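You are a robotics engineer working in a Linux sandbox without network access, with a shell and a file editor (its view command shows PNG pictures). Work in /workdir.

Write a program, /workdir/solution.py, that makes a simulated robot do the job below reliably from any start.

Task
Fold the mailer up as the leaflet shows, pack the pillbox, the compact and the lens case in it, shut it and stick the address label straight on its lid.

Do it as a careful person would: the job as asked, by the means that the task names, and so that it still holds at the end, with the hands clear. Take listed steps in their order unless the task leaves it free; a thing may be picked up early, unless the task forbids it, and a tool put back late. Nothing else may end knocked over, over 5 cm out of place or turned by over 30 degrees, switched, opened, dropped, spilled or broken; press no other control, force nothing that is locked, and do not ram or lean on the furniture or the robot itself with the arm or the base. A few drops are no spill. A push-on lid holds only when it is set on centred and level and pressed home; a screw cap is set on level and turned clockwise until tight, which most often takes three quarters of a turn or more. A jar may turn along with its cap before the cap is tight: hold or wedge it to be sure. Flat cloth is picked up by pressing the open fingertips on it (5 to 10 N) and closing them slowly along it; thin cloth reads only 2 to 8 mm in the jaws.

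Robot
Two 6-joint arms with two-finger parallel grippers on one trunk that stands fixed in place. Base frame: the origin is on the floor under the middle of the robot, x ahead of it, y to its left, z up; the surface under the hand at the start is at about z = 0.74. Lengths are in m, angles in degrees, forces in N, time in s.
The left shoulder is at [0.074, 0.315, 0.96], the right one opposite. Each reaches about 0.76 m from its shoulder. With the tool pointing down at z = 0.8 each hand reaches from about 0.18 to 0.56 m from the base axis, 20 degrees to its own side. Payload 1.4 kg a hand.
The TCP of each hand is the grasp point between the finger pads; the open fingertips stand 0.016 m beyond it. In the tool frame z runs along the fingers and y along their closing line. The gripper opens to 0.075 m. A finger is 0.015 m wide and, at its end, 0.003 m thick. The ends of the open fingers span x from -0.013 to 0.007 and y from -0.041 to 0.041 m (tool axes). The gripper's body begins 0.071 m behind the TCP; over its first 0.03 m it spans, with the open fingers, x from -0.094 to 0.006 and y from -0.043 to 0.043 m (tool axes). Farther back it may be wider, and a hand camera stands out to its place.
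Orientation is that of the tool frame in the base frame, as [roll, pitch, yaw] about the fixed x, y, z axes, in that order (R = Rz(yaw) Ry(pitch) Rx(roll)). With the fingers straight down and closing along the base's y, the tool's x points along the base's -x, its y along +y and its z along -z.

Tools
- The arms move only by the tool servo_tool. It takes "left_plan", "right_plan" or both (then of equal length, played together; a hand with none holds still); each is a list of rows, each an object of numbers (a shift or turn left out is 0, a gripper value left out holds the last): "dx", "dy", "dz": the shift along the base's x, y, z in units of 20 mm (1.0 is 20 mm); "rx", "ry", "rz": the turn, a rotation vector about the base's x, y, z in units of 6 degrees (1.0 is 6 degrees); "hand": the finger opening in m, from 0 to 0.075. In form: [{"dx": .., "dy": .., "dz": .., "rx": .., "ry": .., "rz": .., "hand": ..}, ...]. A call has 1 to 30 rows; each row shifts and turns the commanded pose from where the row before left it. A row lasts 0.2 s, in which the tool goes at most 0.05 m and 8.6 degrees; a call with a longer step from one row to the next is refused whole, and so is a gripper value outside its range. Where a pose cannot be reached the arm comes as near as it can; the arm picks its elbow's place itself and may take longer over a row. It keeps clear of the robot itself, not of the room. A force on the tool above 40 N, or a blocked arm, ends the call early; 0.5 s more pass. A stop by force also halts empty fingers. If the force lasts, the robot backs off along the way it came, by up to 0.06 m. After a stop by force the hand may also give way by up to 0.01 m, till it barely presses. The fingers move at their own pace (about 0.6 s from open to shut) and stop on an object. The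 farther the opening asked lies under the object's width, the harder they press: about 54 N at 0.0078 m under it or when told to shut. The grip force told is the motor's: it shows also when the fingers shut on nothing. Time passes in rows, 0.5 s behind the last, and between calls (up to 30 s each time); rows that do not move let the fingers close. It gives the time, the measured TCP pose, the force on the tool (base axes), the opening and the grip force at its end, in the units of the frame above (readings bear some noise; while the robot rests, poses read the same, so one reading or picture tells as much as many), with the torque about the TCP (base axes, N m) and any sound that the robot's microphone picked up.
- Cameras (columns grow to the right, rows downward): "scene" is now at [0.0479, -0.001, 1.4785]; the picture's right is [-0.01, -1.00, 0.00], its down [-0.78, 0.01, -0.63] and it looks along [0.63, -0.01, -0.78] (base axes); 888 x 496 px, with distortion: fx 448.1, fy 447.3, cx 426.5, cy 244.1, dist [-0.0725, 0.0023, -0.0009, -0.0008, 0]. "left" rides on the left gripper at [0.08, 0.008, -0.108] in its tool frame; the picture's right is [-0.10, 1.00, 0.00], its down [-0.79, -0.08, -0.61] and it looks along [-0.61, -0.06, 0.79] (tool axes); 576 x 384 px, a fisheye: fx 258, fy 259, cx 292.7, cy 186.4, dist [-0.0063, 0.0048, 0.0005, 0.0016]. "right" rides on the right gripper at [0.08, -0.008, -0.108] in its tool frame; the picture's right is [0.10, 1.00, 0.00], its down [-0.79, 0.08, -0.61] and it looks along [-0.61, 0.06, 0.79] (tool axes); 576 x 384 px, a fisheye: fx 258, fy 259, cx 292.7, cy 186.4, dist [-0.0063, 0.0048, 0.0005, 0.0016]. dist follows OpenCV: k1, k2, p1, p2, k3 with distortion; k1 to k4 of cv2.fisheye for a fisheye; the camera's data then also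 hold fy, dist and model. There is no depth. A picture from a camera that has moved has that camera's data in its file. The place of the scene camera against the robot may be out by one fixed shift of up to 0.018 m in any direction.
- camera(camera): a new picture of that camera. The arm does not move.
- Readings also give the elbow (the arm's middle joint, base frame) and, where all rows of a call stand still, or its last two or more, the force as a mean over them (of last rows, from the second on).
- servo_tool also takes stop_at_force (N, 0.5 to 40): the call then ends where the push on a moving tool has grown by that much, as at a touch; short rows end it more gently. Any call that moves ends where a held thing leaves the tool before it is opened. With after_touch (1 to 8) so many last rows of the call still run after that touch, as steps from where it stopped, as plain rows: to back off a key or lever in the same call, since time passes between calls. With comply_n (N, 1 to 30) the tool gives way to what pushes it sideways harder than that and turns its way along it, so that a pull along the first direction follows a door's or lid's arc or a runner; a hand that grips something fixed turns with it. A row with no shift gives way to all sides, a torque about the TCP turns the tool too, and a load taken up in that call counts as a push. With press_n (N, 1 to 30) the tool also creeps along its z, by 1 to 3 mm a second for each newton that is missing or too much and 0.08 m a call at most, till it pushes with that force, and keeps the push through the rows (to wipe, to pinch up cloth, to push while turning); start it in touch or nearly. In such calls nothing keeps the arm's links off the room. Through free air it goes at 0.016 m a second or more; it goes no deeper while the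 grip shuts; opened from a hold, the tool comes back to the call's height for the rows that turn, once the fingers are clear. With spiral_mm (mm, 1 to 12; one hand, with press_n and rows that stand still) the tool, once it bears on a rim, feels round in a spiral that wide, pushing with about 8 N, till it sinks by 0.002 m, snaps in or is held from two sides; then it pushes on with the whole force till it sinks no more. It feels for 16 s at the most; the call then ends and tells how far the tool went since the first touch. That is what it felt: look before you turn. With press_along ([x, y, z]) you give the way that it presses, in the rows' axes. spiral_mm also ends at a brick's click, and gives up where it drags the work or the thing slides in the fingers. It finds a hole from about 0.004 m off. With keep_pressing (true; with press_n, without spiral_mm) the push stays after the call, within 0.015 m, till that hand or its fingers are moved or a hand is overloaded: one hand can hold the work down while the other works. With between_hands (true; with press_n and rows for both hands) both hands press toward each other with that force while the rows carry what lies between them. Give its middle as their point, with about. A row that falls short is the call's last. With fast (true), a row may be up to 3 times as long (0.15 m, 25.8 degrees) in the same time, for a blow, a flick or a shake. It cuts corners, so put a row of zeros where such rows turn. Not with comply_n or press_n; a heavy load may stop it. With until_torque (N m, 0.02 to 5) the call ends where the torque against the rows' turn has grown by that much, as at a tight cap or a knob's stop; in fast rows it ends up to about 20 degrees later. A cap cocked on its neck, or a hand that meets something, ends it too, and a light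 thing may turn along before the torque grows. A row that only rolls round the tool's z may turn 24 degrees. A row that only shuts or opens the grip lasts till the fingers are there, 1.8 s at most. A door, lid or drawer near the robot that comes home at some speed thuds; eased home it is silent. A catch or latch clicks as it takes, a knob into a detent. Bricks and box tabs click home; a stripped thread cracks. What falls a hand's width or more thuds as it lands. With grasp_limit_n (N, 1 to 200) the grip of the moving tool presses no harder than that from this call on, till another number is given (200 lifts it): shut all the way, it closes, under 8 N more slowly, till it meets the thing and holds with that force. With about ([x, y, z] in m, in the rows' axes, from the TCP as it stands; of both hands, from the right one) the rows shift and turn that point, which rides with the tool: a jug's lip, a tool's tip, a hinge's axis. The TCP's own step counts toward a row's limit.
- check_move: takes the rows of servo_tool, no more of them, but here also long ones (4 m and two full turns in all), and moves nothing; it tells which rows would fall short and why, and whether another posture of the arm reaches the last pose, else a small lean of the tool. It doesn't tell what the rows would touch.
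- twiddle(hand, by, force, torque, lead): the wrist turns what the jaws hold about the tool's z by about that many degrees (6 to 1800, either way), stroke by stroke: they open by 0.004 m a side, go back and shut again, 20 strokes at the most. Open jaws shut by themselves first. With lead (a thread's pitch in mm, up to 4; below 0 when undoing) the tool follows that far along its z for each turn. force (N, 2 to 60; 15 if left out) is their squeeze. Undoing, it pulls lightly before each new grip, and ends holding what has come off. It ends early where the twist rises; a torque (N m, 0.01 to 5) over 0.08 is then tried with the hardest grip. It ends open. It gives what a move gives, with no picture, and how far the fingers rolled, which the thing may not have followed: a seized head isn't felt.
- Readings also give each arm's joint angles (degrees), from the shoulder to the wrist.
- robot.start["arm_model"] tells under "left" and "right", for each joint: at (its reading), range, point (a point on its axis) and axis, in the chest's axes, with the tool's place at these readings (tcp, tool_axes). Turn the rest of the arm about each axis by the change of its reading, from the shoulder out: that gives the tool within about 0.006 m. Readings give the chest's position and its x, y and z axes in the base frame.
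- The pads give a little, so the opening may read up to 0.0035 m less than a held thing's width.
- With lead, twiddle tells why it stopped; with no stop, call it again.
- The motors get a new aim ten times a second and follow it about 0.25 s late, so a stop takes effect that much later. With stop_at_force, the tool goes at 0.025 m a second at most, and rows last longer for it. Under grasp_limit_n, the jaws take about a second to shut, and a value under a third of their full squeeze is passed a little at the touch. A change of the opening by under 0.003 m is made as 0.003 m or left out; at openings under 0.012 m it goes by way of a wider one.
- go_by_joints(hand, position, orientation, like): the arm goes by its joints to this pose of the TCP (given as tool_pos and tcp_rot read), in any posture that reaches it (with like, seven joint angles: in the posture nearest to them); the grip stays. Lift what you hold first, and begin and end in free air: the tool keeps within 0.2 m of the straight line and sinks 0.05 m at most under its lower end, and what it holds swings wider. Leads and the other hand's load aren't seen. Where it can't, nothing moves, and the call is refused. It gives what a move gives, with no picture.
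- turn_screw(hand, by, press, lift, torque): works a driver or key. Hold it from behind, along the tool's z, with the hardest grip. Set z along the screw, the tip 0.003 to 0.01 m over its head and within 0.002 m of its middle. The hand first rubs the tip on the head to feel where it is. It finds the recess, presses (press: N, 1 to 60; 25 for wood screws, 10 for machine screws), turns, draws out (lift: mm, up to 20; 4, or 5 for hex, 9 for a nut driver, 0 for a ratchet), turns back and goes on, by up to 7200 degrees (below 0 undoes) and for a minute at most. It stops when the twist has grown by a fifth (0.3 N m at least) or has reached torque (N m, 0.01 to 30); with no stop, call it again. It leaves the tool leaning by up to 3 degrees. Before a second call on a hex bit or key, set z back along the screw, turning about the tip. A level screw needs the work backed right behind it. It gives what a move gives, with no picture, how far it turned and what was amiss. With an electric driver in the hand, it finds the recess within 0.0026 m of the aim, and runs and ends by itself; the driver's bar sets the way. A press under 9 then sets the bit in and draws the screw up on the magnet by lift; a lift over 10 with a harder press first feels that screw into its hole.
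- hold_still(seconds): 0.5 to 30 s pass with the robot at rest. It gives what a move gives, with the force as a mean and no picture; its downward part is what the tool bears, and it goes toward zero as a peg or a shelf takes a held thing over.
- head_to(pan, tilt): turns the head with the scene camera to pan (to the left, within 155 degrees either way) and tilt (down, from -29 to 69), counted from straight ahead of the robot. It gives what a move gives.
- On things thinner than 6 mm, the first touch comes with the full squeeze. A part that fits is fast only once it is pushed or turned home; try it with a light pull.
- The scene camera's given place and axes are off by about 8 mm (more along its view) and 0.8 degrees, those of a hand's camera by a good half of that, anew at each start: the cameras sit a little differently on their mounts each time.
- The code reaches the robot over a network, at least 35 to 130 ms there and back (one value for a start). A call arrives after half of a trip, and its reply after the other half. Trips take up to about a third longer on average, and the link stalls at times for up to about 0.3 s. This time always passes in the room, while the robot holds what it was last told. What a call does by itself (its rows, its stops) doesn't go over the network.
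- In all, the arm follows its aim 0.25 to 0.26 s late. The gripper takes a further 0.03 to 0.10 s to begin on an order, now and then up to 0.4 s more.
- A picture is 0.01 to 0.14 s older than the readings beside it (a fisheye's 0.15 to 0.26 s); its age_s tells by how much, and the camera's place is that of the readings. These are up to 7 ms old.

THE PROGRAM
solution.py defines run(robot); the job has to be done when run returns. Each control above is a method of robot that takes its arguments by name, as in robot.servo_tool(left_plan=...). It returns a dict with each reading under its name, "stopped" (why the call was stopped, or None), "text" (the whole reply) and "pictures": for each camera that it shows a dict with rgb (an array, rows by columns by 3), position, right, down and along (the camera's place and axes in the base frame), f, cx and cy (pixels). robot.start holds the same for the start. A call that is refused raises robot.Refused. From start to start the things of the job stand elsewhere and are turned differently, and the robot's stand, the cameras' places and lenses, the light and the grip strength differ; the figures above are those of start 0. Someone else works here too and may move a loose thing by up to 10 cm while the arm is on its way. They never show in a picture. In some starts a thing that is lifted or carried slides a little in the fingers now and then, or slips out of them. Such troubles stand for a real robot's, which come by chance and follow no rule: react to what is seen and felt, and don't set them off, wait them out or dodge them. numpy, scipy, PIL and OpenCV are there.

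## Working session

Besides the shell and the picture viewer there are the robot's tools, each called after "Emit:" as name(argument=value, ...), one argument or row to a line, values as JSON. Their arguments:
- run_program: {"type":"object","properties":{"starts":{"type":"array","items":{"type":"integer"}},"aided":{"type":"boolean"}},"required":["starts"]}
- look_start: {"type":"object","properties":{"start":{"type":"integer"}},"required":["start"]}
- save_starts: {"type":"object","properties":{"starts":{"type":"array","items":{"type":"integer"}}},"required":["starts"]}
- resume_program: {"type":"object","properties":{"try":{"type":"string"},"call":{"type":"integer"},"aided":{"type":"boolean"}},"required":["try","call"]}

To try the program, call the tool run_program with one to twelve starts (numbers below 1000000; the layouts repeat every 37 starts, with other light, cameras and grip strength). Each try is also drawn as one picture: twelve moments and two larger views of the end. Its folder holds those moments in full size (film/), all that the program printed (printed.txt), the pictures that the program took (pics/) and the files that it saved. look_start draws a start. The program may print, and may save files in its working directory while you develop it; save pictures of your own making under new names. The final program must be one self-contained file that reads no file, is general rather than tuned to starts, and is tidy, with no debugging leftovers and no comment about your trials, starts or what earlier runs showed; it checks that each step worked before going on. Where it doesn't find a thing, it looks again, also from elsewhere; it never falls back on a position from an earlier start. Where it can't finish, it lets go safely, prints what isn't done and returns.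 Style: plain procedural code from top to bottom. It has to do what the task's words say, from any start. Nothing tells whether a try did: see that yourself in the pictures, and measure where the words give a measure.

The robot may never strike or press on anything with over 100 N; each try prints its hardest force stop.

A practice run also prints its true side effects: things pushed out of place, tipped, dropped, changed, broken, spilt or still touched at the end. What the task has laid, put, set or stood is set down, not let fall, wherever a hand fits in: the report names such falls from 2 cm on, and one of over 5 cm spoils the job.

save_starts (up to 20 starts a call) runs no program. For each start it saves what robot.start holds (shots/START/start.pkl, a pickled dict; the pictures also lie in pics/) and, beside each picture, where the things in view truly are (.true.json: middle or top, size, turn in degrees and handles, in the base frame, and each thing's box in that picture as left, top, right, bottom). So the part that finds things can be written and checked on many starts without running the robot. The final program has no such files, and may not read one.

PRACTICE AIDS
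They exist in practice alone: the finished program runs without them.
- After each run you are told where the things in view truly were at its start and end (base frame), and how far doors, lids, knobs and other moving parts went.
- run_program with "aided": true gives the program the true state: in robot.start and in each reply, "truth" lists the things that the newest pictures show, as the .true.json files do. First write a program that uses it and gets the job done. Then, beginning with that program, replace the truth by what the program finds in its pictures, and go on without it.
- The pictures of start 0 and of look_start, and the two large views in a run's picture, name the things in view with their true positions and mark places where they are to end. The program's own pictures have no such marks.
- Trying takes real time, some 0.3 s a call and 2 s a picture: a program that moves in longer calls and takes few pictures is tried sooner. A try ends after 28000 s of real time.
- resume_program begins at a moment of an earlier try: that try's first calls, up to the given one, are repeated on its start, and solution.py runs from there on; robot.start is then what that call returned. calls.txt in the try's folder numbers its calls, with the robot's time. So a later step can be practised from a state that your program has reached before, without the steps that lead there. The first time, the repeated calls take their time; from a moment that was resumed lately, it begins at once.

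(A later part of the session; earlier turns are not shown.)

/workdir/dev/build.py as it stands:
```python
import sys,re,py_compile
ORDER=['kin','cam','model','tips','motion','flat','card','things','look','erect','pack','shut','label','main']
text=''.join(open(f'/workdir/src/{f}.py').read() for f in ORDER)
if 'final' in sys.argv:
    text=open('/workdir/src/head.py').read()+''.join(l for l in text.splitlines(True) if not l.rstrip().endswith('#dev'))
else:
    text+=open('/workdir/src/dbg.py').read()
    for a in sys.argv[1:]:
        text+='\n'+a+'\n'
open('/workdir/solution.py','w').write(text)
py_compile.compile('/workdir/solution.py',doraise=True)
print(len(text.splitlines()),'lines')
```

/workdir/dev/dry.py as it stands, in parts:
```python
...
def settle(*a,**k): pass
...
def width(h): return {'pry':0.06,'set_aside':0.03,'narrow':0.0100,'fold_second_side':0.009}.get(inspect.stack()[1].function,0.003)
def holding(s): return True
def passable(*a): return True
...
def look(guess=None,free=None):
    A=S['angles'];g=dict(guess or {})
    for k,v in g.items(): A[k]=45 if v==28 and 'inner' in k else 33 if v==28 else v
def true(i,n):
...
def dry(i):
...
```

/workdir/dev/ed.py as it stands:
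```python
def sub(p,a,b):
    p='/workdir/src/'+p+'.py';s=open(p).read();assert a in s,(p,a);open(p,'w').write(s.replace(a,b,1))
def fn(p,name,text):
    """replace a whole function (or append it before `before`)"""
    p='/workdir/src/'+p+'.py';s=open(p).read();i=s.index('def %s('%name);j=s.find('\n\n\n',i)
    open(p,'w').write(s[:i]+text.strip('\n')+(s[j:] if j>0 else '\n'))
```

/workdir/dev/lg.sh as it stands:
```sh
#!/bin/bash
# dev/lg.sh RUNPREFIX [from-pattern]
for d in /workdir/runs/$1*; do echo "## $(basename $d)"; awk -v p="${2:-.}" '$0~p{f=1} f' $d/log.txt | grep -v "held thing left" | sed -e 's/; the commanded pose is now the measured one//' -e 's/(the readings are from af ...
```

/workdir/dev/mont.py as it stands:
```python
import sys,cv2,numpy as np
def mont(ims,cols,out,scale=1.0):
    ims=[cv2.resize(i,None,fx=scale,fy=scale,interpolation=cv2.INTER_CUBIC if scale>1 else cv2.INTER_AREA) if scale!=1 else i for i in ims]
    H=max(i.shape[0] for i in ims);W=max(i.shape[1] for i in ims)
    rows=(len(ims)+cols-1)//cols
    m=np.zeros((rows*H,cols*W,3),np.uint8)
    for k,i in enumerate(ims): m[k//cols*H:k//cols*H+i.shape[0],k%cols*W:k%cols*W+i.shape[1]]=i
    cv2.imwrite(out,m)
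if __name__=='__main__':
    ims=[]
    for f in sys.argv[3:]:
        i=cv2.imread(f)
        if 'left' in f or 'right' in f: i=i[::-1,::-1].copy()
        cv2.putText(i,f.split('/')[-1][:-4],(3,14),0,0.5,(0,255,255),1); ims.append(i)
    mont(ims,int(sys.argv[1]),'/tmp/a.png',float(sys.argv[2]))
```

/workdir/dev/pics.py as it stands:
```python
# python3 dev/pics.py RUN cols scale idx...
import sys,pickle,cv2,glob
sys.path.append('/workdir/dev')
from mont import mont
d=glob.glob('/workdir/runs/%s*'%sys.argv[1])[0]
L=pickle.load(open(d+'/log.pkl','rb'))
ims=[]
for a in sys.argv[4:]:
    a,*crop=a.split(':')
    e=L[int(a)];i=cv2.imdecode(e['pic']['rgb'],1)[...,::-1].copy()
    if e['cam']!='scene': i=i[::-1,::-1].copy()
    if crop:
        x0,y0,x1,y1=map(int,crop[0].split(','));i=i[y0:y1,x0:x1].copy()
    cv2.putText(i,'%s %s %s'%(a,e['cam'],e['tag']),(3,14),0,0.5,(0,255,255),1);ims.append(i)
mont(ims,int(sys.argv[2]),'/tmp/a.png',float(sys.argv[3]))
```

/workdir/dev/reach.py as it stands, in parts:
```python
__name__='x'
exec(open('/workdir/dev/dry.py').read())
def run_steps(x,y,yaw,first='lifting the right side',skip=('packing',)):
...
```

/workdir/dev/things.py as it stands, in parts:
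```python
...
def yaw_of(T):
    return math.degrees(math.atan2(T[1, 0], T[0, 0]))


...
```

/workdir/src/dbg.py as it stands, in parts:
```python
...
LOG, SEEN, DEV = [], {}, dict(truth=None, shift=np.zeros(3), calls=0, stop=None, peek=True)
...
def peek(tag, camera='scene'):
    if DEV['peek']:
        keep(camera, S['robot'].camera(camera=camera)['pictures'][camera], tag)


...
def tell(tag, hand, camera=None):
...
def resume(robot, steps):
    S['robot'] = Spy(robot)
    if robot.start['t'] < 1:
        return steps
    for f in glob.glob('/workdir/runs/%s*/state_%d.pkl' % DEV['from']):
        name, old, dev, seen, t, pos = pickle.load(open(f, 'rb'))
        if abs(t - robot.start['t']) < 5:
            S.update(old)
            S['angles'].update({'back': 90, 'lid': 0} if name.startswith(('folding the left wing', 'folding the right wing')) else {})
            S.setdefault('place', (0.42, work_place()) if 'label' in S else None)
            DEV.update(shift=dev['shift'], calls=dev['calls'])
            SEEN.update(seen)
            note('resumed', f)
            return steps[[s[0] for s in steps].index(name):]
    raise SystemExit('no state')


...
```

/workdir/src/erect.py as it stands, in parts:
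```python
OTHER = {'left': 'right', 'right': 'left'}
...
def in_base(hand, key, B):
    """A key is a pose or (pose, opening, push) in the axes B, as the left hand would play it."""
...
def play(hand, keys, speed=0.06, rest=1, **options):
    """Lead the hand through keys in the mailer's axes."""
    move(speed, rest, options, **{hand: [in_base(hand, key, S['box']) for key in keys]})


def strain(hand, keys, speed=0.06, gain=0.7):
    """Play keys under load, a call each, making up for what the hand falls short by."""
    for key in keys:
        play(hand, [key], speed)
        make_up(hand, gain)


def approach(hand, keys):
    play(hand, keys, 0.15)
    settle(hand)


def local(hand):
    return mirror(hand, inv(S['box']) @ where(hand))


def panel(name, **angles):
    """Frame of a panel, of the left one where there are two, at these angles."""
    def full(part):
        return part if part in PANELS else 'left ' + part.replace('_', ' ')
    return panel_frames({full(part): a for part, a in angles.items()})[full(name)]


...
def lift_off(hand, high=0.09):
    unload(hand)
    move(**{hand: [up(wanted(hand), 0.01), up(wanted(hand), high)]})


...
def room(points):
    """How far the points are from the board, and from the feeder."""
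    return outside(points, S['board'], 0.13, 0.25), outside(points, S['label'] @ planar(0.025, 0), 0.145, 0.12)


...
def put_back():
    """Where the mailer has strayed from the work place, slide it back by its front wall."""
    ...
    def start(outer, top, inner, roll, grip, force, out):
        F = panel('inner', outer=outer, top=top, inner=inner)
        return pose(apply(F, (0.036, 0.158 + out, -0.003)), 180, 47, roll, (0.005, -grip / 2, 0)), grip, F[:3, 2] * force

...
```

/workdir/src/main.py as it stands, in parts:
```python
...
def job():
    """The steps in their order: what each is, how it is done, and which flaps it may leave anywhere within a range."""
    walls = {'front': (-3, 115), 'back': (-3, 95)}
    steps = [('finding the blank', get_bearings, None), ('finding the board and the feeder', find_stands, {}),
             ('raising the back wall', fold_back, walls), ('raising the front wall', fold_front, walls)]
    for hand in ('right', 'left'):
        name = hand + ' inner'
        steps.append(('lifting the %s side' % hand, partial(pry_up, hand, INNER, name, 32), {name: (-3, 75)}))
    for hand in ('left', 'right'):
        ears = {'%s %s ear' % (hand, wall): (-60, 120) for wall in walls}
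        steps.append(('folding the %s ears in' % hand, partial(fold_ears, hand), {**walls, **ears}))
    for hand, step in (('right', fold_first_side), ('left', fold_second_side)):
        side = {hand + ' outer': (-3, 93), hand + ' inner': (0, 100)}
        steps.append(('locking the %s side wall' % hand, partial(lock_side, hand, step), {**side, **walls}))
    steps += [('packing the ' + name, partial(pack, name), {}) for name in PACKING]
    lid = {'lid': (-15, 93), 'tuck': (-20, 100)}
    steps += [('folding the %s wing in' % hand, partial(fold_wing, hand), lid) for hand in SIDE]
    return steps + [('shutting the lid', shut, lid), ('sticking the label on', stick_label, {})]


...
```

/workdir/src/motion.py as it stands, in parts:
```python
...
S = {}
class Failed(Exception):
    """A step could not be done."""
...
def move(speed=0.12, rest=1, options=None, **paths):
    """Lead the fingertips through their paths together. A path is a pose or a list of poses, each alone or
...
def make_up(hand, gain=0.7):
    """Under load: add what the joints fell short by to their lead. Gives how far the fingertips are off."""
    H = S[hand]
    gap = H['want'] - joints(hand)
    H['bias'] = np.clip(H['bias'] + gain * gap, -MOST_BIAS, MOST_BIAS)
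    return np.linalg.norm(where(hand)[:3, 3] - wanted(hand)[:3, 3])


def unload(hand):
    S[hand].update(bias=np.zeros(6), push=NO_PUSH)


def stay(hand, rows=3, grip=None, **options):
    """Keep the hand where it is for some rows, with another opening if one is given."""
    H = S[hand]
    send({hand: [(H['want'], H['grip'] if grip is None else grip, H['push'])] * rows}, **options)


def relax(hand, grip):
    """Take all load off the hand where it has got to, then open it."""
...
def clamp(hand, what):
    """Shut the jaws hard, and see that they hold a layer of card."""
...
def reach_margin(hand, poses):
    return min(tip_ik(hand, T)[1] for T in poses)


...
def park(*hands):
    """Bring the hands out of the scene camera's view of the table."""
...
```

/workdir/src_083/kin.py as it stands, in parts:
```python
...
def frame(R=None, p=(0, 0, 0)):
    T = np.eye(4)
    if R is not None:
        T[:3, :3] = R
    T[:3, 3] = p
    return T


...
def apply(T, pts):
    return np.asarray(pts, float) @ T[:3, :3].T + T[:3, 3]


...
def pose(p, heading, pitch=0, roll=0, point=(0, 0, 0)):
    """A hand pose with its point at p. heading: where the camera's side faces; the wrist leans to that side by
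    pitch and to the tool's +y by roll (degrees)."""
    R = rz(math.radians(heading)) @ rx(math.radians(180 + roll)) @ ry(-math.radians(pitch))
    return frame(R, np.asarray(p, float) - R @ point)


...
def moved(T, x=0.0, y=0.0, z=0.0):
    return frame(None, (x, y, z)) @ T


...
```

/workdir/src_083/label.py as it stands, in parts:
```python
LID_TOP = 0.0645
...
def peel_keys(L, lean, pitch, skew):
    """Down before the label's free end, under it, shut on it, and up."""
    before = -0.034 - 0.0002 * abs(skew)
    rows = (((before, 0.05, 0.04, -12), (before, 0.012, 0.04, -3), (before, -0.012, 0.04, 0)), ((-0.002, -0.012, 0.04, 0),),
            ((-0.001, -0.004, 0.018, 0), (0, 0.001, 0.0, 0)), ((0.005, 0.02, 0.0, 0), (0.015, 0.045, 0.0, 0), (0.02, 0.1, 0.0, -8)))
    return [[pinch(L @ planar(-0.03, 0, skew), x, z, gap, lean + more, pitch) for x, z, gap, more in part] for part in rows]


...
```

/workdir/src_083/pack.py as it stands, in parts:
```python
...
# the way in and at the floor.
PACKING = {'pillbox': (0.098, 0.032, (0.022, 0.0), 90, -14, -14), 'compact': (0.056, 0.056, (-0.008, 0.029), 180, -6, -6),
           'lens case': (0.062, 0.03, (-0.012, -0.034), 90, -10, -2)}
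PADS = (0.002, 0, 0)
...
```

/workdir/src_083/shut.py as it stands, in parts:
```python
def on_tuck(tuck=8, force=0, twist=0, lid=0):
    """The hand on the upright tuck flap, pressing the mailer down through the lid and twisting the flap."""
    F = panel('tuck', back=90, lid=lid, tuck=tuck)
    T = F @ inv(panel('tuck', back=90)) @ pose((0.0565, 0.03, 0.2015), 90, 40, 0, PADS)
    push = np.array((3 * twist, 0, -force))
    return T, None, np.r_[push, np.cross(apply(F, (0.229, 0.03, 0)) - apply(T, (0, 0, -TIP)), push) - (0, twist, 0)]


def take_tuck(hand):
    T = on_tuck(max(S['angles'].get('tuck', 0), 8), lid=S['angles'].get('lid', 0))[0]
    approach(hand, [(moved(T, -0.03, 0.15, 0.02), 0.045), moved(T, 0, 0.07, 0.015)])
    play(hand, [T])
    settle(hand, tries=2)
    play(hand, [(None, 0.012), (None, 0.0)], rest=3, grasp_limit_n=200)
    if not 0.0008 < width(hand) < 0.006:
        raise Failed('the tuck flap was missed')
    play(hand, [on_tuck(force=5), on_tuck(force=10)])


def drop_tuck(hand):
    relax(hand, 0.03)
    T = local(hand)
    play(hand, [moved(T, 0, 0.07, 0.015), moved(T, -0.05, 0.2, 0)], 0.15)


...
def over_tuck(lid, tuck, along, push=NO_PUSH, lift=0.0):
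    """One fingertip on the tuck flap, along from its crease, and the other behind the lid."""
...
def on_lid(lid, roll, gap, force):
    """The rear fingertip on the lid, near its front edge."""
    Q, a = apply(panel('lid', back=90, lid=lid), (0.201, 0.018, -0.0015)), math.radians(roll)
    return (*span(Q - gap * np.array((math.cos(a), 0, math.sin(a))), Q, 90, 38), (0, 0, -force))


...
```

```bash
cd /workdir && python3 - <<'E'
exec(open('/workdir/dev/ed.py').read())
sub('pack',"(-0.012, -0.034)","(-0.012, -0.031)")
sub('pack',"(-0.008, 0.029)","(-0.008, 0.03)")
fn('shut','take_tuck','''
def take_tuck(hand):
    """Grip the tuck flap from the side, and hold the lid upright by it."""
    T = on_tuck(max(S['angles'].get('tuck', 0), 3), lid=S['angles']['lid'])[0]
    approach(hand, [(moved(T, -0.03, 0.15, 0.02), 0.06), moved(T, 0, 0.07, 0.015)])
    play(hand, [T])
    settle(hand, tries=2)
    play(hand, [(None, 0.012)], rest=2)
    clamp(hand, 'the tuck flap')
    play(hand, [on_tuck(force=5), on_tuck(force=10)])
    S['angles'].update(lid=0, tuck=0)
    with contextlib.suppress(Failed):
        look()
''')
fn('shut','fold_wing','''
def on_wing(wing, heading, pitch, room, force=0.0, off=0.0015):
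    """One fingertip on the lid's wing, and the other behind the lid with some room."""
    F = panel('wing', back=90, wing=wing)
    P = apply(F, (0.1915, 0.117, -off))
    gap = 0.058 + room - P[0]
    return pose(P, heading, pitch, 0, (-0.002, -gap / 2, 0)), gap, F[:3, 2] * force


def fold_wing(hand):
    """Bend the lid's wing in and pinch it against the lid, while the other hand holds the lid by the tuck flap."""
    name, other = hand + ' wing', OTHER[hand]
    put_back()
    take_tuck(other)
    T, gap, _ = on_wing(0, 110, 36, 0.06, off=0.018)
    approach(hand, [(moved(T, -0.03, 0.07, 0.07), gap), moved(T, 0, 0.03, 0.03), T])
    DEV['show'] = [name, 'lid', 'tuck']  #dev
    for row in ((5, 110, 38, 0.04, 1.5), (30, 105, 44, 0.026, 2.5), (60, 98, 50, 0.018, 3), (90, 90, 56, 0.013, 3),
                (112, 90, 56, 0.007, 3), (132, 90, 56, 0.003, 2), (150, 90, 56, 0, 1), (167, 90, 56, 0, 0)):
        key = on_wing(*row)
        brace = None, None, key[2] * (-0.45, 0.8, 0) + (0, 0, -12)
        move(0.06, **{hand: in_base(hand, key, S['box']), other: in_base(other, brace, S['box'])})
        make_up(hand, 0.5)
        tell('wing %d' % row[0], hand, 'scene')  #dev
    stay(hand, 8)
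    tell('pinched', hand, 'scene')  #dev
    DEV['show'] = None  #dev
    unload(hand)
    T = on_wing(75, 95, 52, 0.018, off=0.008)[0]
    play(hand, [on_wing(140, 90, 56, 0.006), on_wing(110, 90, 56, 0.01), (T, 0.055), moved(T, -0.02, 0.06, 0.05)], 0.08)
    drop_tuck(other)
    park('left', 'right')
    look({name: 87}, {name: (-10, 125), 'lid': (-15, 15), 'tuck': (-20, 20)})
    if S['angles'][name] < 81:
        raise Failed('a wing does not stay in')
''')
fn('shut','shut','''
def hold_edge(hand):
    """Hold the mailer down by the outer edge of a side wall, with one fingertip on its top and one against its face."""
    T = pose((0, 0.0837, LID_TOP), 180, 12, 50, (0.002, -0.0045, 0))
    approach(hand, [(moved(T, -0.03, 0.06, 0.06), 0.009), moved(T, 0, 0.016, 0.005)])
    play(hand, [(moved(T, 0, -0.001, 0.003), None, (0, -0.5, 0)), (T, None, (0, -1, -6)), (None, None, (0, -2, -14))], 0.03)


def leave_edge(hand):
    unload(hand)
    T = local(hand)
    play(hand, [moved(T, 0, 0.012, 0.006), moved(T, -0.03, 0.09, 0.06)], 0.1)


def shut(hand='right'):
    """One hand twists the tuck flap forward, then holds the mailer. The other takes the flap over, keeps it bent
    while it swings the lid down until the flap is behind the front wall, and presses the lid home."""
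    other = OTHER[hand]
    if S['angles']['lid'] < 20:
        put_back()
    take_tuck(other)
    strain(other, [on_tuck(tuck, 6, twist) for tuck, twist in ((16, 0.15), (30, 0.17), (45, 0.14), (62, 0.12), (78, 0.12))], gain=0.5)
    peek('twisted')  #dev
    T, gap, _ = over_tuck(0, 78, 0.047, lift=0.012)
    approach(hand, [(moved(T, -0.03, 0.12, 0.02), gap), moved(T, 0, 0.02, 0.015), T])
    play(hand, [over_tuck(0, 80, 0.047, (0.35, 0, -2))], 0.03, 2)
    relax(other, 0.025)
    play(other, [local(other) @ frame(None, (0, 0, -0.06)), pose((-0.06, 0.16, 0.16), 160, 20, 35)], 0.12)
    DEV['show'] = ['lid', 'tuck', 'left wing']  #dev
    tell('handed', hand, other)  #dev
    hold_edge(other)
    tell('edge', other)  #dev
    swing = ((0, 95, 0.044, (0, 0, -2.5)), (0, 110, 0.04, (0.5, 0, -3.3)), (2, 120, 0.036, (-0.5, 0, -4)),
             (14, 122, 0.034, (-1.8, 0, -6)), (27, 122, 0.034, (-1, 0, -6)), (40, 122, 0.034, (0, 0, -5)),
             (52, 122, 0.034, (0, 0, -4)), (62, 122, 0.032, (0, 0, -3.5)), (69, 122, 0.03, (0, 0, -3.5)))
    for row in swing:
        strain(hand, [over_tuck(*row)], 0.05, 0.4)
        tell('swing %d %d' % row[:2], hand, other)  #dev
    strain(hand, [on_lid(70, 20, 0.036, 3), on_lid(72, 6, 0.042, 3)], 0.05, 0.3)
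    tell('released', hand, other)  #dev
    leave_edge(other)
    strain(hand, [on_lid(80, 0, 0.055, 3)], 0.05, 0.3)
    tell('in', hand, other)  #dev
    for force in (4, 10, 20):
        play(hand, [on_lid(90, 0, 0.06, force)], 0.05, 2)
    DEV['show'] = None  #dev
    lift_off(hand)
    park('left', 'right')
    look({'lid': 90, 'tuck': 90, 'left wing': 90, 'right wing': 90}, {'lid': (-15, 93), 'tuck': (-20, 100)})
    if S['angles']['lid'] < 86:
        raise Failed('the lid does not stay shut')
''')
sub('dbg',"            S.update(old)\n","            S.update(old)\n            S.setdefault('astray', set())\n")
s=open('/workdir/dev/dry.py').read()
s=s.replace("def holding(s)","def clamp(h,w): stay(h,3,0.0)\ndef holding(s)")
open('/workdir/dev/dry.py','w').write(s)
E
grep -n "astray\|S\['angles'\].update" src/dbg.py; python3 dev/dry.py 0 1 6 17 19 2>&1 | cut -c1-260
```

```text
139:            S.setdefault('astray', set())
140:            S['angles'].update({'back': 90, 'lid': 0} if name.startswith(('folding the left wing', 'folding the right wing')) else {})
0 yaw 1 [[7, 7]] [(['0.14', '0.07'],), ('0.020', 'left'), (array([365.,  20.]),), ((45, -10, 0),)] {} 628 s
1 yaw 55 [[7, 7]] [(['0.32', '-2.02'],), ('-0.070', 'left'), (array([350., -70.]),), ((45, -10, 0),)] {} 635 s
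6 yaw -6 [[7, 7]] [(['0.02', '0.56'],), ('0.070', 'right'), (array([350.,  70.]),), ((45, -10, 0),)] {} 630 s
17 yaw -4 [[7, 7]] [(['0.07', '0.49'],), ('0.000', 'right'), (array([365.,   0.]),), ((45, -10, -10),)] {} 645 s
19 yaw -16 [[7, 7]] [(['-0.24', '0.27'],), ('-0.070', 'right'), (array([350., -70.]),), ((45, 10, -40),)] {} 630 s
```

```bash
cd /workdir && python3 - <<'E'
exec(open('/workdir/dev/ed.py').read())
sub('dbg',"for f in glob.glob('/workdir/runs/%s*/state_%d.pkl' % DEV['from']):","for f in [f for p in (DEV['from'] if isinstance(DEV['from'], list) else [DEV['from']]) for f in glob.glob('/workdir/runs/%s*/state_%d.pkl' % p)]:")
sub('dbg',"if abs(t - robot.start['t']) < 5:","if abs(t - robot.start['t']) < 5 and np.abs(np.subtract(pos, robot.start['left_tool_pos'])).max() < 0.003:")
E
python3 dev/build.py "DEV['from']=[('083_start54',559),('083_start38',527)]"
```

```text
2130 lines
```

Emit:
resume_program(
  try="083_start54",
  call=559,
  aided=true,
)

```text
start 54: the program ran to its end; ended at 1249 s after 212 calls; force stops 0; side effects: none; picture: runs/084_start54/film.png
truly, at the start (base frame, m): mailer middle [0.438, 0.067, 0.741], turned -94.0 degrees; pillbox middle [0.68, 0.264, 0.759], turned -148.0 degrees; mailer inside top [0.442, 0.066, 0.743], turned -94.0 degrees; compact middle [0.638, 0.332, 0.758], turned -148.0 degrees; lens case middle [0.596, 0.4, 0.758], turned -148.0 degrees; address label middle [0.494, -0.39, 0.815], turned -67.0 degrees; mailer right front ear middle [0.343, -0.036, 0.741], turned to -0.0 degrees (shut 90.0, open 0.0); mailer right wall top middle [0.426, -0.088, 0.741], turned to 0.0 degrees (shut 90.0, open 0.0); mailer right inner wall middle [0.423, -0.122, 0.741], turned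 to 0.0 degrees (shut 90.0, open 0.0); mailer right outer wall middle [0.429, -0.053, 0.741], turned to -0.0 degrees (shut 90.0, open 0.0); mailer front wall middle [0.351, 0.074, 0.741], turned to 0.0 degrees (shut 90.0, open 0.0); mailer left front ear middle [0.36, 0.183, 0.741], turned to -0.0 degrees (shut 90.0, open 0.0); mailer right back ear middle [0.516, -0.05, 0.741], turned to 0.0 degrees (shut 90.0, open 0.0); mailer left inner wall middle [0.453, 0.255, 0.741], turned to 0.0 degrees (shut 90.0, open 0.0); mailer left wall top middle [0.45, 0.221, 0.741], turned to 0.0 degrees (shut 90.0, open 0.0); mailer left outer wall middle [0.448, 0.186, 0.741], turned to -0.0 degrees (shut 90.0, open 0.0)
truly, at the end (base frame, m): mailer middle [0.418, -0.01, 0.741], turned -95.0 degrees; lens case middle [0.402, -0.049, 0.751], turned 87.0 degrees; address label middle [0.422, -0.035, 0.804], turned -102.0 degrees; label feeder middle [0.529, -0.375, 0.777], turned -67.0 degrees; mailer right wall top middle [0.41, -0.095, 0.805], turned to 85.8 degrees (shut 90.0, open 0.0); mailer right outer wall middle [0.41, -0.099, 0.773], turned to 89.6 degrees (shut 90.0, open 0.0); mailer left wall top middle [0.425, 0.075, 0.805], turned to 87.2 degrees (shut 90.0, open 0.0); mailer right inner wall middle [0.411, -0.091, 0.774], turned to 93.5 degrees (shut 90.0, open 0.0); mailer left outer wall middle [0.426, 0.078, 0.773], turned to 89.6 degrees (shut 90.0, open 0.0)
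truly, parts that move: mailer right front ear turns from 90 (shut) to 0 (open) degrees: -0 at the start, -74.7 to 164.7 on the way, 89.5 at the end; mailer right wall top turns from 90 (shut) to 0 (open) degrees: 0 at the start, 0 to 88 on the way, 85.8 at the end; mailer right inner wall turns from 90 (shut) to 0 (open) degrees: 0 at the start, -0.2 to 133.2 on the way, 93.5 at the end; mailer right outer wall turns from 90 (shut) to 0 (open) degrees: -0 at the start, -2.7 to 90.4 on the way, 89.6 at the end; mailer front wall turns from 90 (shut) to 0 (open) degrees: 0 at the start, -41.1 to 160 on the way, 89.4 at the end; mailer left front ear turns from 90 (shut) to 0 (open) degrees: -0 at the start, -74.7 to 165.5 on the way, 89.5 at the end; mailer right back ear turns from 90 (shut) to 0 (open) degrees: 0 at the start, -0.1 to 159.3 on the way, 89.5 at the end; mailer left inner wall turns from 90 (shut) to 0 (open) degrees: 0 at the start, -0.1 to 134.8 on the way, 92.2 at the end
The mailer is packed, shut and labelled.
```

```bash
cd /workdir; bash dev/lg.sh 084_start54 . 200
```

```text
## 084_start54
559/0 resumed /workdir/runs/083_start54/state_559.pkl
560/958 ===== folding the left wing in 22:48:45
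570/972 clamped the tuck flap 0.0022 53.3
572/974   pic 0 scene  | lid=5 box 429 -3 -3 tilt 0
572/974 look 0 q 0.36/0.36 err [ 0.5 -1.1] -0
577/982 >> 1 wing 5 left at [ 70.9 129.3 136.2] off [-3.5  3.4  2.4] rot [0.8 0.4 0.3] Fz -1.3 g 0.0421 0.1 [10.3, 4.8, 2.3]
579/984 >> 2 wing 30 left at [ 60.4 120.6 136.3] off [0.6 0.9 2.7] rot [ 0.  -0.3  0.3] Fz -0.4 g 0.0446 0.0 [22.9, 4.8, 2.2]
581/985 >> 3 wing 60 left at [ 53.7 104.5 133.2] off [ 4.8  1.2 -0.3] rot [-0.4 -0.8 -0. ] Fz 2.6 g 0.0533 0.1 [52.6, 4.8, 2.1]
583/987 >> 4 wing 90 left at [ 40.5  73.8 132.7] off [-3.2 -5.9 -0.6] rot [-0.8  0.3 -0.7] Fz -0.5 g 0.0536 0.2 [104.7, 4.8, 2.1]
585/988 >> 5 wing 112 left at [ 42.8  60.5 139.3] off [ 0.9 -4.   6. ] rot [-0.6 -0.8 -0.8] Fz -0.1 g 0.0457 0.8 [127.4, 4.7, 2.2]
587/989 >> 6 wing 132 left at [ 45.1  53.6 132.9] off [ 1.7  1.2 -0.4] rot [-0.  -0.1  0.2] Fz 2.1 g 0.0353 0.5 [146.0, 4.6, 2.4]
589/990 >> 7 wing 150 left at [ 44.7  49.  128.4] off [-1.9  4.8 -5. ] rot [0.6 0.9 0.8] Fz 0.7 g 0.023 0.2 [155.0, 4.4, 2.7]
591/992   pic 8 scene  | box 429 -5 -4 tilt 0
591/992 >> 8 wing 167 left at [ 50.4  44.8 128.8] off [-1.6  5.4 -4.6] rot [1.1 0.6 0.5] Fz 0.2 g 0.0122 1.0 [165.8, 0.7, 6.9]
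593/994 >> 9 pinched left at [ 50.6  42.8 129. ] off [-1.4  3.3 -4.4] rot [1.1 1.  0.3] Fz -0.5 g 0.0122 0.3 [166.9, 0.9, 6.9]
599/1007   pic 10 scene  | lw=94
599/1007 look 10 q 0.43/0.43 err [-0.1 -0.6] 0 lw=94(94) lid=1() tuck=1()
600/1010 ===== folding the right wing in 22:50:24
610/1026 clamped the tuck flap 0.0022 53.0
612/1027   pic 11 scene  | tuck=1 lid=5
612/1027 look 11 q 0.32/0.32 err [ 0.9 -0.3] -0
619/1037 >> 12 wing 5 right at [  69.7 -130.5  133.1] off [-4.7 -4.6 -0.6] rot [-1.2  0.7  0. ] Fz 0.9 g 0.0439 0.0 [11.2, 4.7, 1.2]
621/1039 >> 13 wing 30 right at [  58.9 -122.2  133.1] off [-0.8 -2.5 -0.5] rot [-0.3  0.5 -0.3] Fz -1.3 g 0.0468 0.0 [23.6, 4.7, 1.1]
623/1041 >> 14 wing 60 right at [  55.3 -103.2  134.7] off [6.5 0.1 1.2] rot [ 0.3 -1.1  0. ] Fz 3.7 g 0.0536 0.0 [50.8, 4.7, 1.0]
625/1042 >> 15 wing 90 right at [ 39.4 -72.6 134.4] off [-4.4  7.   1. ] rot [1.1 0.3 1. ] Fz -0.7 g 0.054 0.0 [105.3, 4.7, 1.0]
627/1044 >> 16 wing 112 right at [ 41.1 -60.3 135.5] off [-0.8  4.3  2.1] rot [ 0.9 -0.5  0.7] Fz 3.5 g 0.0457 0.1 [126.8, 4.7, 1.0]
629/1045 >> 17 wing 132 right at [ 44.7 -53.4 134.8] off [ 1.3 -0.9  1.4] rot [ 0.2 -0.3  0. ] Fz 1.0 g 0.0349 0.6 [144.9, 4.6, 1.3]
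631/1046 >> 18 wing 150 right at [ 45.9 -47.4 132. ] off [-0.7 -3.2 -1.4] rot [-0.6  0.4 -0.4] Fz 1.4 g 0.023 0.6 [159.2, 4.4, 1.7]
633/1047 >> 19 wing 167 right at [ 47.3 -41.8 130.2] off [-4.8 -2.3 -3.1] rot [-0.9  1.3 -0.4] Fz -0.6 g 0.0122 1.5 [169.0, 4.0, 2.3]
635/1049 >> 20 pinched right at [ 47.4 -41.6 130.3] off [-4.6 -2.1 -3.1] rot [-0.8  1.3 -0.3] Fz 1.1 g 0.0122 1.7 [168.9, 4.0, 2.4]
641/1062   pic 21 scene  | rw=95
641/1062 look 21 q 0.39/0.39 err [-0.8 -0.8] 0 rw=93(95) lid=3() tuck=-2()
642/1066 ===== shutting the lid 22:52:11
652/1081 clamped the tuck flap 0.0022 52.8
654/1082   pic 22 scene  | box 431 -5 -4 tilt 0
654/1082 look 22 q 0.33/0.33 err [-0.6 -0.1] -1
660/1092   pic 23 scene twisted | tuck=77 box 430 -4 -5 tilt 2
670/1110   pic 24 left  | box 430 -4 -5 tilt 0
670/1110 >> 24 handed right at [ 35.  -16.5 185.2] off [-2.2 -2.4 -0. ] rot [-0.6  0.5 -0.4] Fz 4.5 g 0.0529 0.1 [2.8, 75.6, 94.1]
677/1118 >> 25 edge left at [ 2.  90.2 58.4] off [ 0.   3.2 -2.9] rot [-0.  -0.1  0.1] Fz 16.8 g 0.009 4.2 [3.4, 74.2, 94.1]
679/1119 >> 26 swing 0 95 right at [ 33.8 -16.5 173. ] off [-4.4 -2.4 -0.3] rot [-0.9  1.3 -0.4] Fz 7.5 g 0.0529 0.2 [3.6, 91.1, 94.1]
681/1120 >> 27 swing 0 110 right at [ 33.8 -16.6 162.2] off [-4.4 -2.5 -1.1] rot [-0.8  1.2 -0.4] Fz 6.9 g 0.04 0.6 [4.1, 107.6, 94.1]
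683/1121 >> 28 swing 2 120 right at [ 32.5 -15.6 153.6] off [-5.6 -1.5 -4.1] rot [-0.9  1.4 -0.2] Fz 5.6 g 0.0331 1.1 [6.0, 122.3, 94.1]
685/1123 >> 29 swing 14 122 right at [ 19.4 -16.3 140.3] off [-1.9 -2.3 -8.6] rot [-0.5  0.8  0.4] Fz 4.2 g 0.0335 3.1 [12.7, 128.2, 94.1]
687/1124 >> 30 swing 27 122 right at [ 12.4 -16.2 137. ] off [ 6.9 -2.1  1.7] rot [-0.4 -1.3  0.2] Fz 5.7 g 0.0338 3.3 [17.9, 127.4, 94.1]
689/1125 >> 31 swing 40 122 right at [ -7.7 -15.6 121.6] off [-0.6 -1.6  1.9] rot [-0.1  0.  -0.3] Fz 5.0 g 0.0335 2.4 [36.9, 124.3, 94.1]
691/1127 >> 32 swing 52 122 right at [-22.4 -15.8 103.9] off [-4.8 -1.8 -1.3] rot [-0.4  1.1  0.2] Fz 2.9 g 0.0335 3.2 [52.8, 122.3, 94.1]
693/1129 >> 33 swing 62 122 right at [-29.3 -15.7  88.9] off [-4.5 -1.6 -4.4] rot [-0.7  1.1 -0.2] Fz 0.3 g 0.0338 3.4 [63.8, 121.6, 94.1]
695/1130 >> 34 swing 69 122 right at [-33.8 -15.   77.3] off [-4.7 -1.  -7.2] rot [-0.5  1.   0.3] Fz 6.6 g 0.0335 3.0 [73.8, 119.6, 94.1]
698/1134 >> 35 released right at [-33.1  -9.1  92.7] off [8.7 5.  2.2] rot [ 1.2 -2.4  0.2] Fz 1.5 g 0.0407 0.2 [67.0, 104.3, 94.1]
701/1138 >> 36 in right at [-34.7  -5.3  91.4] off [16.3  8.8  9.7] rot [ 2.  -4.1  0.2] Fz 2.6 g 0.0554 1.1 [66.3, 104.5, 94.1]
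707/1147   pic 37 scene  | box 418 -11 -6 tilt 0
707/1147 look 37 q 0.65/0.65 err [-0.3 -0.1] 0 lid=91() tuck=85()
708/1151 ===== sticking the label on 22:54:40
710/1152 look 38 q 0.65/0.65 err [-0.3 -0.1] 0
711/1152 on lid 0.12 [ -8.2 -17.9] 13.3 err [-86.3 361.9] -16
712/1152 spot label 2.48 [ 492. -394.  815.] 25 err [-2.  -5.7] 2
716/1158   pic 41 right  | lid=90 tuck=90
716/1158 hover label 1.97 [-4.  0.  0.] -0.0 err [-6.  -5.7] 2
717/1158 CHECK every row is in reach
717/1158 pinch (45, -10, -10)
726/1171   pic 42 right under |
729/1178 peeled 0.0004 0.71
730/1178 look 44 q 0.65/0.65 err [-0.3 -0.1] 0
736/1188   pic 45 scene over | label [ 18.3 -21.2 117. ] yaw -6 tilt 50
745/1204   pic 46 scene pressed | label [  9.2 -24.3  72. ] yaw -7 tilt 3
753/1221 look 47 q 0.66/0.66 err [-1.  -0.4] 0
754/1221 on lid 5.81 [  9.1 -24.3] -4.7 err [ 3.  -1.4] 2
769/1248 look 49 q 0.66/0.66 err [-0.7 -0.7] 0
770/1248 on lid 5.79 [  8.1 -24.4] -4.6 err [ 1.3 -0.7] 2
771/1248   pic 51 scene end | label [  6.2 -24.6  63. ] yaw -7 tilt 2
771/1248 END 22:57:23
```

View /workdir/runs/084_start54/film.png

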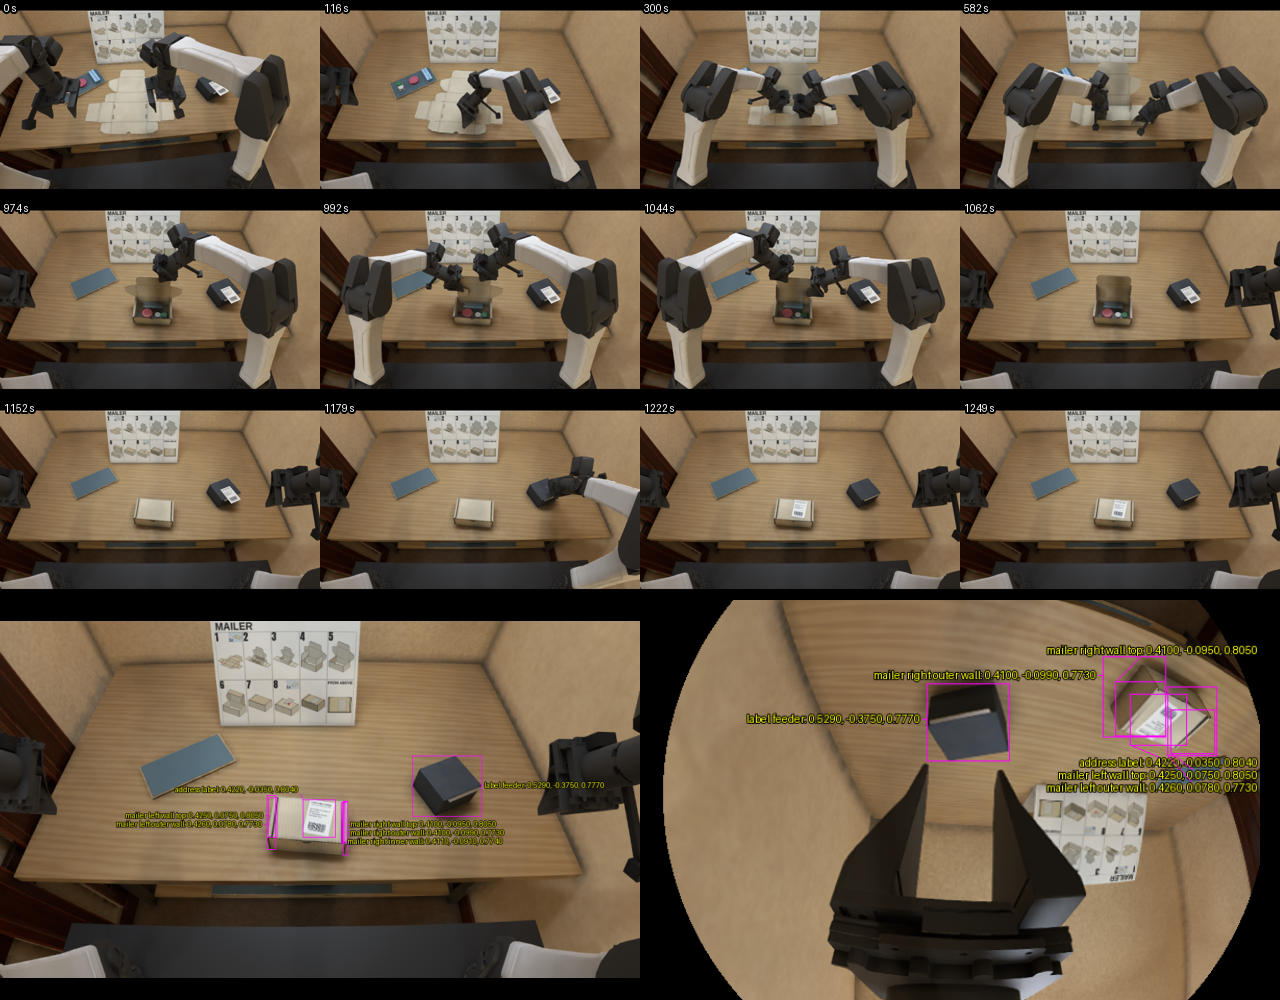

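```bash
cd /workdir && grep -h "label\|pinch\|CHECK" runs/081*/log.txt runs/082*/log.txt | cut -c1-150; python3 dev/pics.py 084_start54 3 1.6 42:100,80,420,330 45:370,200,690,450 46:370,200,690,450 47:370,200,690,450 51:370,200,690,450 41:100,80,420,330
```

```text
694/1251 ===== sticking the label on 07:23:40
697/1252 spot label 2.37 [ 478. -360.  815.] 16 err [ 1.6 -2.7] 1
699/1256 hover label 2.06 [-4. -4.  0.] 0.0 err [-2.4 -6.7] 1
700/1256 CHECK every row is in reach
700/1256 pinch (45, -10, 0)grep: runs/081*/log.txt: No such file or directory
```

View /tmp/a.png

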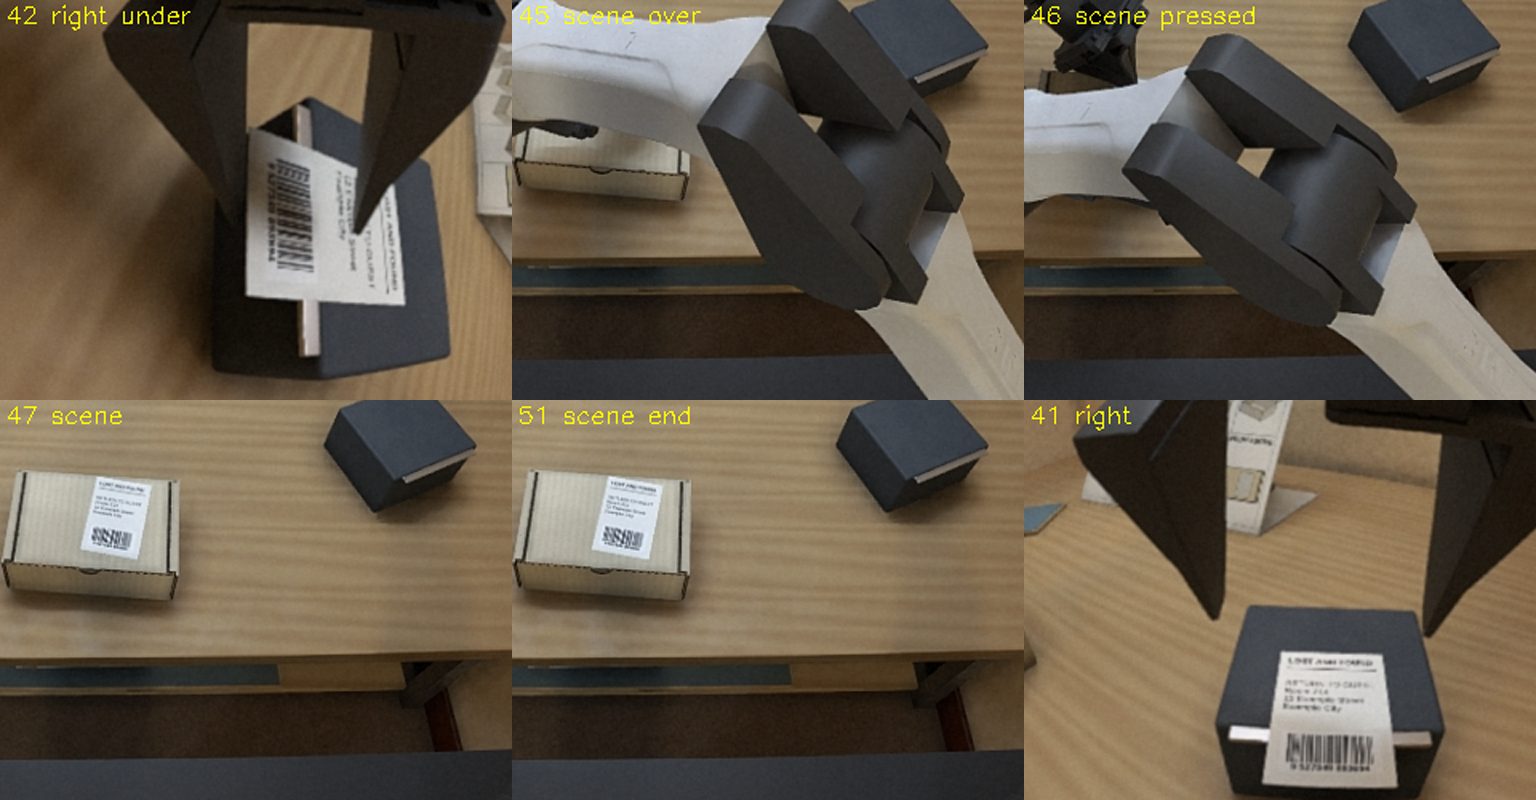

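```bash
cd /workdir && cat src/things.py; cat > /tmp/q2.py <<'E'
exec(open('/workdir/dev/dry.py').read().split("if __name__")[0])
start(0)
for i in range(37):
    L=true(i,'label');out=[]
    for lean in (45,38,31):
        row=[]
        for pitch in (20,10,0,-10,-18,-26,-34,-42):
            poses=[T for part in peel_keys(L,lean,pitch,0) for T,_ in part]
            w=np.array([apply(T,(-0.044,0,-0.182))[:2] for T in poses])
            ok=reach_margin('right',poses)>0.05;ok2=np.linalg.norm(w-(0.06,-0.3),axis=1).min()>0.16
            row.append('#' if ok and ok2 else 'w' if ok else '.')
        out.append(''.join(row))
    print(i,L[:2,3]*1000,'%.0f'%yaw_of(L),out)
E
python3 /tmp/q2.py
```

```text
def disc(x, r):
    return [(x + r * math.cos(a), r * math.sin(a)) for a in np.arange(24) * math.pi / 12]


def oblong(x, length, width):
    return [(x + i * length / 2, j * width / 2) for i, j in ((1, 1), (-1, 1), (-1, -1), (1, -1))]


def tints(view):
    """How much each pixel has of each tint; the view's colours are shares of the table's."""
    r, g, b, ink = np.moveaxis(view + np.float32((0.03, 0.03, 0.03, 0)), -1, 0)
    pale, deep = np.clip((b / r - 1.45) / 0.25, 0, 1), np.clip((b / r - 1.65) / 0.3, 0, 1)
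    return {'pink': np.clip((np.minimum(r, b) / g - 1) / 0.6, 0, 1), 'green': np.clip((g / np.maximum(r, 0.78 * b) - 1.03) / 0.4, 0, 1),
            'blue': deep * b / 1.7, 'slate': deep * np.minimum(b / 0.7, 1), 'pale': pale * np.minimum(b / 1.3, 1),
            'ink': pale * np.minimum(ink / 0.1, 2), 'white': np.minimum(b, 2 * r) / 1.5, 'cool': np.clip(b / r, 1.35, 2)}


# For each thing: the height of its top, and how far either way it may be turned.
STANDS = {'pillbox': (0.018, 90), 'compact': (0.017, 0), 'lens case': (0.017, 180), 'board': (0.01, 90), 'label': (0.075, 90)}
# How things look: the least score to trust, and the parts of the top, each as (tint, outline, how far down the tint
# goes, how much it counts against the part when seen beside it).
LOOKS = {'pillbox': (0.72, [('blue', oblong(0, 0.098, 0.032), 0.018, 0.5)]),
         'pillbox close by': (0.35, [('pale', oblong(0, 0.098, 0.032), 0.018, 0.3), ('ink', oblong(0, 0.094, 0.01), 0, 1)]),
         'pillbox in the mailer': (0.35, [('slate', oblong(0, 0.098, 0.032), 0.018, 1)]),
         'compact': (0.22, [('pink', disc(0, 0.027), 0.015, 1)]),
         'lens case': (0.45, [('green', disc(0.016, 0.0135), 0.009, 1), ('white', disc(-0.016, 0.0135), 0.012, 0.5)]),
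         'board': (0.35, [('slate', oblong(0, 0.126, 0.246), 0, 0.5)]),
         'label': (0.35, [('white', oblong(0, 0.09, 0.06), 0, 1), ('slate', oblong(0.072, 0.045, 0.11), 0, 0)]),
         'label on the lid': (0.06, [('cool', oblong(0, 0.09, 0.06), 0, 1), ('ink', oblong(0, 0.08, 0.05), 0, 1)])}


def plan_view(pic, C, x, y, z):
    """The picture laid on the level z over the grid of x and y: its colours in shares of the table's, and its thin dark strokes."""
    grid = np.stack(np.broadcast_arrays(x[:, None], y, z), -1)
    rgb = pic['rgb'].astype(np.float32)
    r, g, b = np.moveaxis(rgb, -1, 0) + 1
    wood = (r > 1.12 * g) & (g > 1.25 * b) & (r > 0.35 * np.percentile(r, 95))
    table = np.median(rgb[wood], 0) if wood.mean() > 0.03 else np.percentile(r, 70) * np.array([1, 0.78, 0.52])
    level = cv2.GaussianBlur(g + b, (0, 0), 0.6)
    ink = cv2.GaussianBlur(1 - level / cv2.morphologyEx(level, cv2.MORPH_CLOSE, np.ones((5, 5))), (0, 0), 0.8)
    return sample(np.dstack([rgb / table, ink]).astype(np.float32), project(pic, C, grid))


def match(pic, C, parts, z, middle, reach, step, turns):
    """The pose within reach of middle at which the parts of a top, on the level z, fit best, and its score."""
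    half = int((max(np.linalg.norm(part[1], axis=1).max() for part in parts) + 0.03) / step)
    line = np.arange(-half - int(reach / step), half + int(reach / step) + 1) * step
    tint = tints(plan_view(pic, C, middle[0] + line, middle[1] + line, z))
    slant = np.clip((C[:2, 3] - middle) / (C[2, 3] - z), -1, 1)

    def area(points):
        corners = cv2.convexHull(np.round((points[:, ::-1] / step + half) * 16).astype(np.int32))
        return cv2.fillPoly(np.zeros((2 * half + 1,) * 2, np.uint8), [corners], 255, cv2.LINE_AA, 4).astype(np.float32)

    def mean(colour, mask):
        return cv2.matchTemplate(tint[colour], mask / mask.sum(), cv2.TM_CCORR)

    best = (None, -9)
    for turn in turns:
        R, score = rz(math.radians(turn)), 1
        for colour, outline, depth, against in parts:
            top = np.array(outline) @ R[:2, :2].T
            whole = np.r_[top, top + depth * slant]
            beside = np.maximum(*(mean(colour, area(np.r_[whole, whole + side * R[:2, 1]]) - area(whole)) for side in (0.006, -0.006)))
            score = score * np.maximum(mean(colour, area(top)) - against * beside, 0) ** (1 / len(parts))
        i, j = np.unravel_index(score.argmax(), score.shape)
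        if score[i, j] > best[1]:
            best = frame(R, (middle[0] + line[half + i], middle[1] + line[half + j], z)), float(score[i, j])
    return best


def find(pic, C, name, base, middle, reach, how=''):
    """Pose of the top of a thing that stands on the level base, and how sure that is (1 is sure enough)."""
    (height, turn), (least, parts) = STANDS[name], LOOKS.get(name + how, LOOKS[name])
    T, _ = match(pic, C, parts, base + height, middle, reach, 0.003, np.arange(-turn, turn + 1, 6))
    turns = yaw_of(T) + (np.arange(-6, 6.1, 0.5) if turn else np.zeros(1))
    T, score = match(pic, C, parts, base + height, T[:2, 3], 0.008, 0.001, turns)
    return T, score / least


def outside(points, T, length, breadth):
    """How far the nearest of the points is from an oblong; below 0 if inside."""
    d = np.abs(apply(inv(T), points)[..., :2]) - (length / 2, breadth / 2)
    return np.min(np.linalg.norm(np.maximum(d, 0), axis=-1) + np.minimum(d.max(-1), 0))


def locate(pic, C, name, middle, reach, how=''):
    """Find a thing; a small one may stand on the board or on the table."""
    if name not in ('board', 'label'):
        T, sure = find(pic, C, name, TABLE + STANDS['board'][0], middle, reach, how)
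        if outside(T[:3, 3], S['board'], 0.13, 0.25) < 0:
            return T, sure
        middle, reach = T[:2, 3], 0.02
    return find(pic, C, name, TABLE, middle, reach, how)
0 [ 436. -342.] 8 ['.#######', '.#######', '.#######']
1 [ 466. -494.] -2 ['..######', '..######', '..######']
2 [ 476. -362.] 15 ['..######', '..######', '..######']
3 [ 429. -335.] -25 ['########', '########', '########']
4 [ 470. -498.] -18 ['########', '########', '########']
5 [ 376. -458.] 8 ['........', '.....###', '.....###']
6 [ 539. -284.] -33 ['######..', '#####...', '#####...']
7 [ 465. -418.] -25 ['########', '########', '########']
8 [ 535. -304.] -12 ['########', '########', '########']
9 [ 395. -475.] 8 ['.....###', '.....###', '.....###']
10 [ 423. -521.] -8 ['..######', '..######', '..######']
11 [ 546. -360.] 12 ['.#######', '.#######', '.#######']
12 [ 471. -375.] -3 ['########', '########', '########']
13 [ 503. -288.] 1 ['########', '########', '########']
14 [ 403. -327.] -7 ['########', '########', '########']
15 [ 457. -383.] -31 ['########', '########', '########']
16 [ 384. -437.] -27 ['########', '########', '########']
17 [ 494. -390.] 23 ['.....###', '......##', '......##']
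18 [ 475. -373.] 3 ['########', '########', '########']
19 [ 367. -476.] 22 ['........', '........', '........']
20 [ 385. -491.] -19 ['########', '########', '########']
21 [ 342. -439.] 7 ['........', '........', '....w..#']
22 [ 343. -358.] -10 ['....w###', '...w####', 'www#####']
23 [ 348. -372.] 14 ['........', '........', '...w...#']
24 [ 337. -492.] 17 ['........', '........', '........']
25 [ 413. -452.] 9 ['....####', '....####', '....####']
26 [ 488. -301.] -10 ['########', '########', '########']
27 [ 558. -338.] -29 ['#######.', '######..', '#####...']
28 [ 357. -364.] 29 ['........', '........', '........']
29 [ 401. -331.] -19 ['.#######', '########', '########']
30 [ 429. -353.] 0 ['########', '########', '########']
31 [ 428. -319.] -18 ['########', '########', '########']
32 [ 440. -454.] -8 ['.#######', '.#######', '.#######']
33 [ 438. -310.] -38 ['#######.', '#######.', '######..']
34 [ 444. -398.] -33 ['########', '########', '########']
35 [ 450. -366.] 14 ['..######', '..######', '..######']
36 [ 431. -405.] -22 ['########', '########', '########']
```

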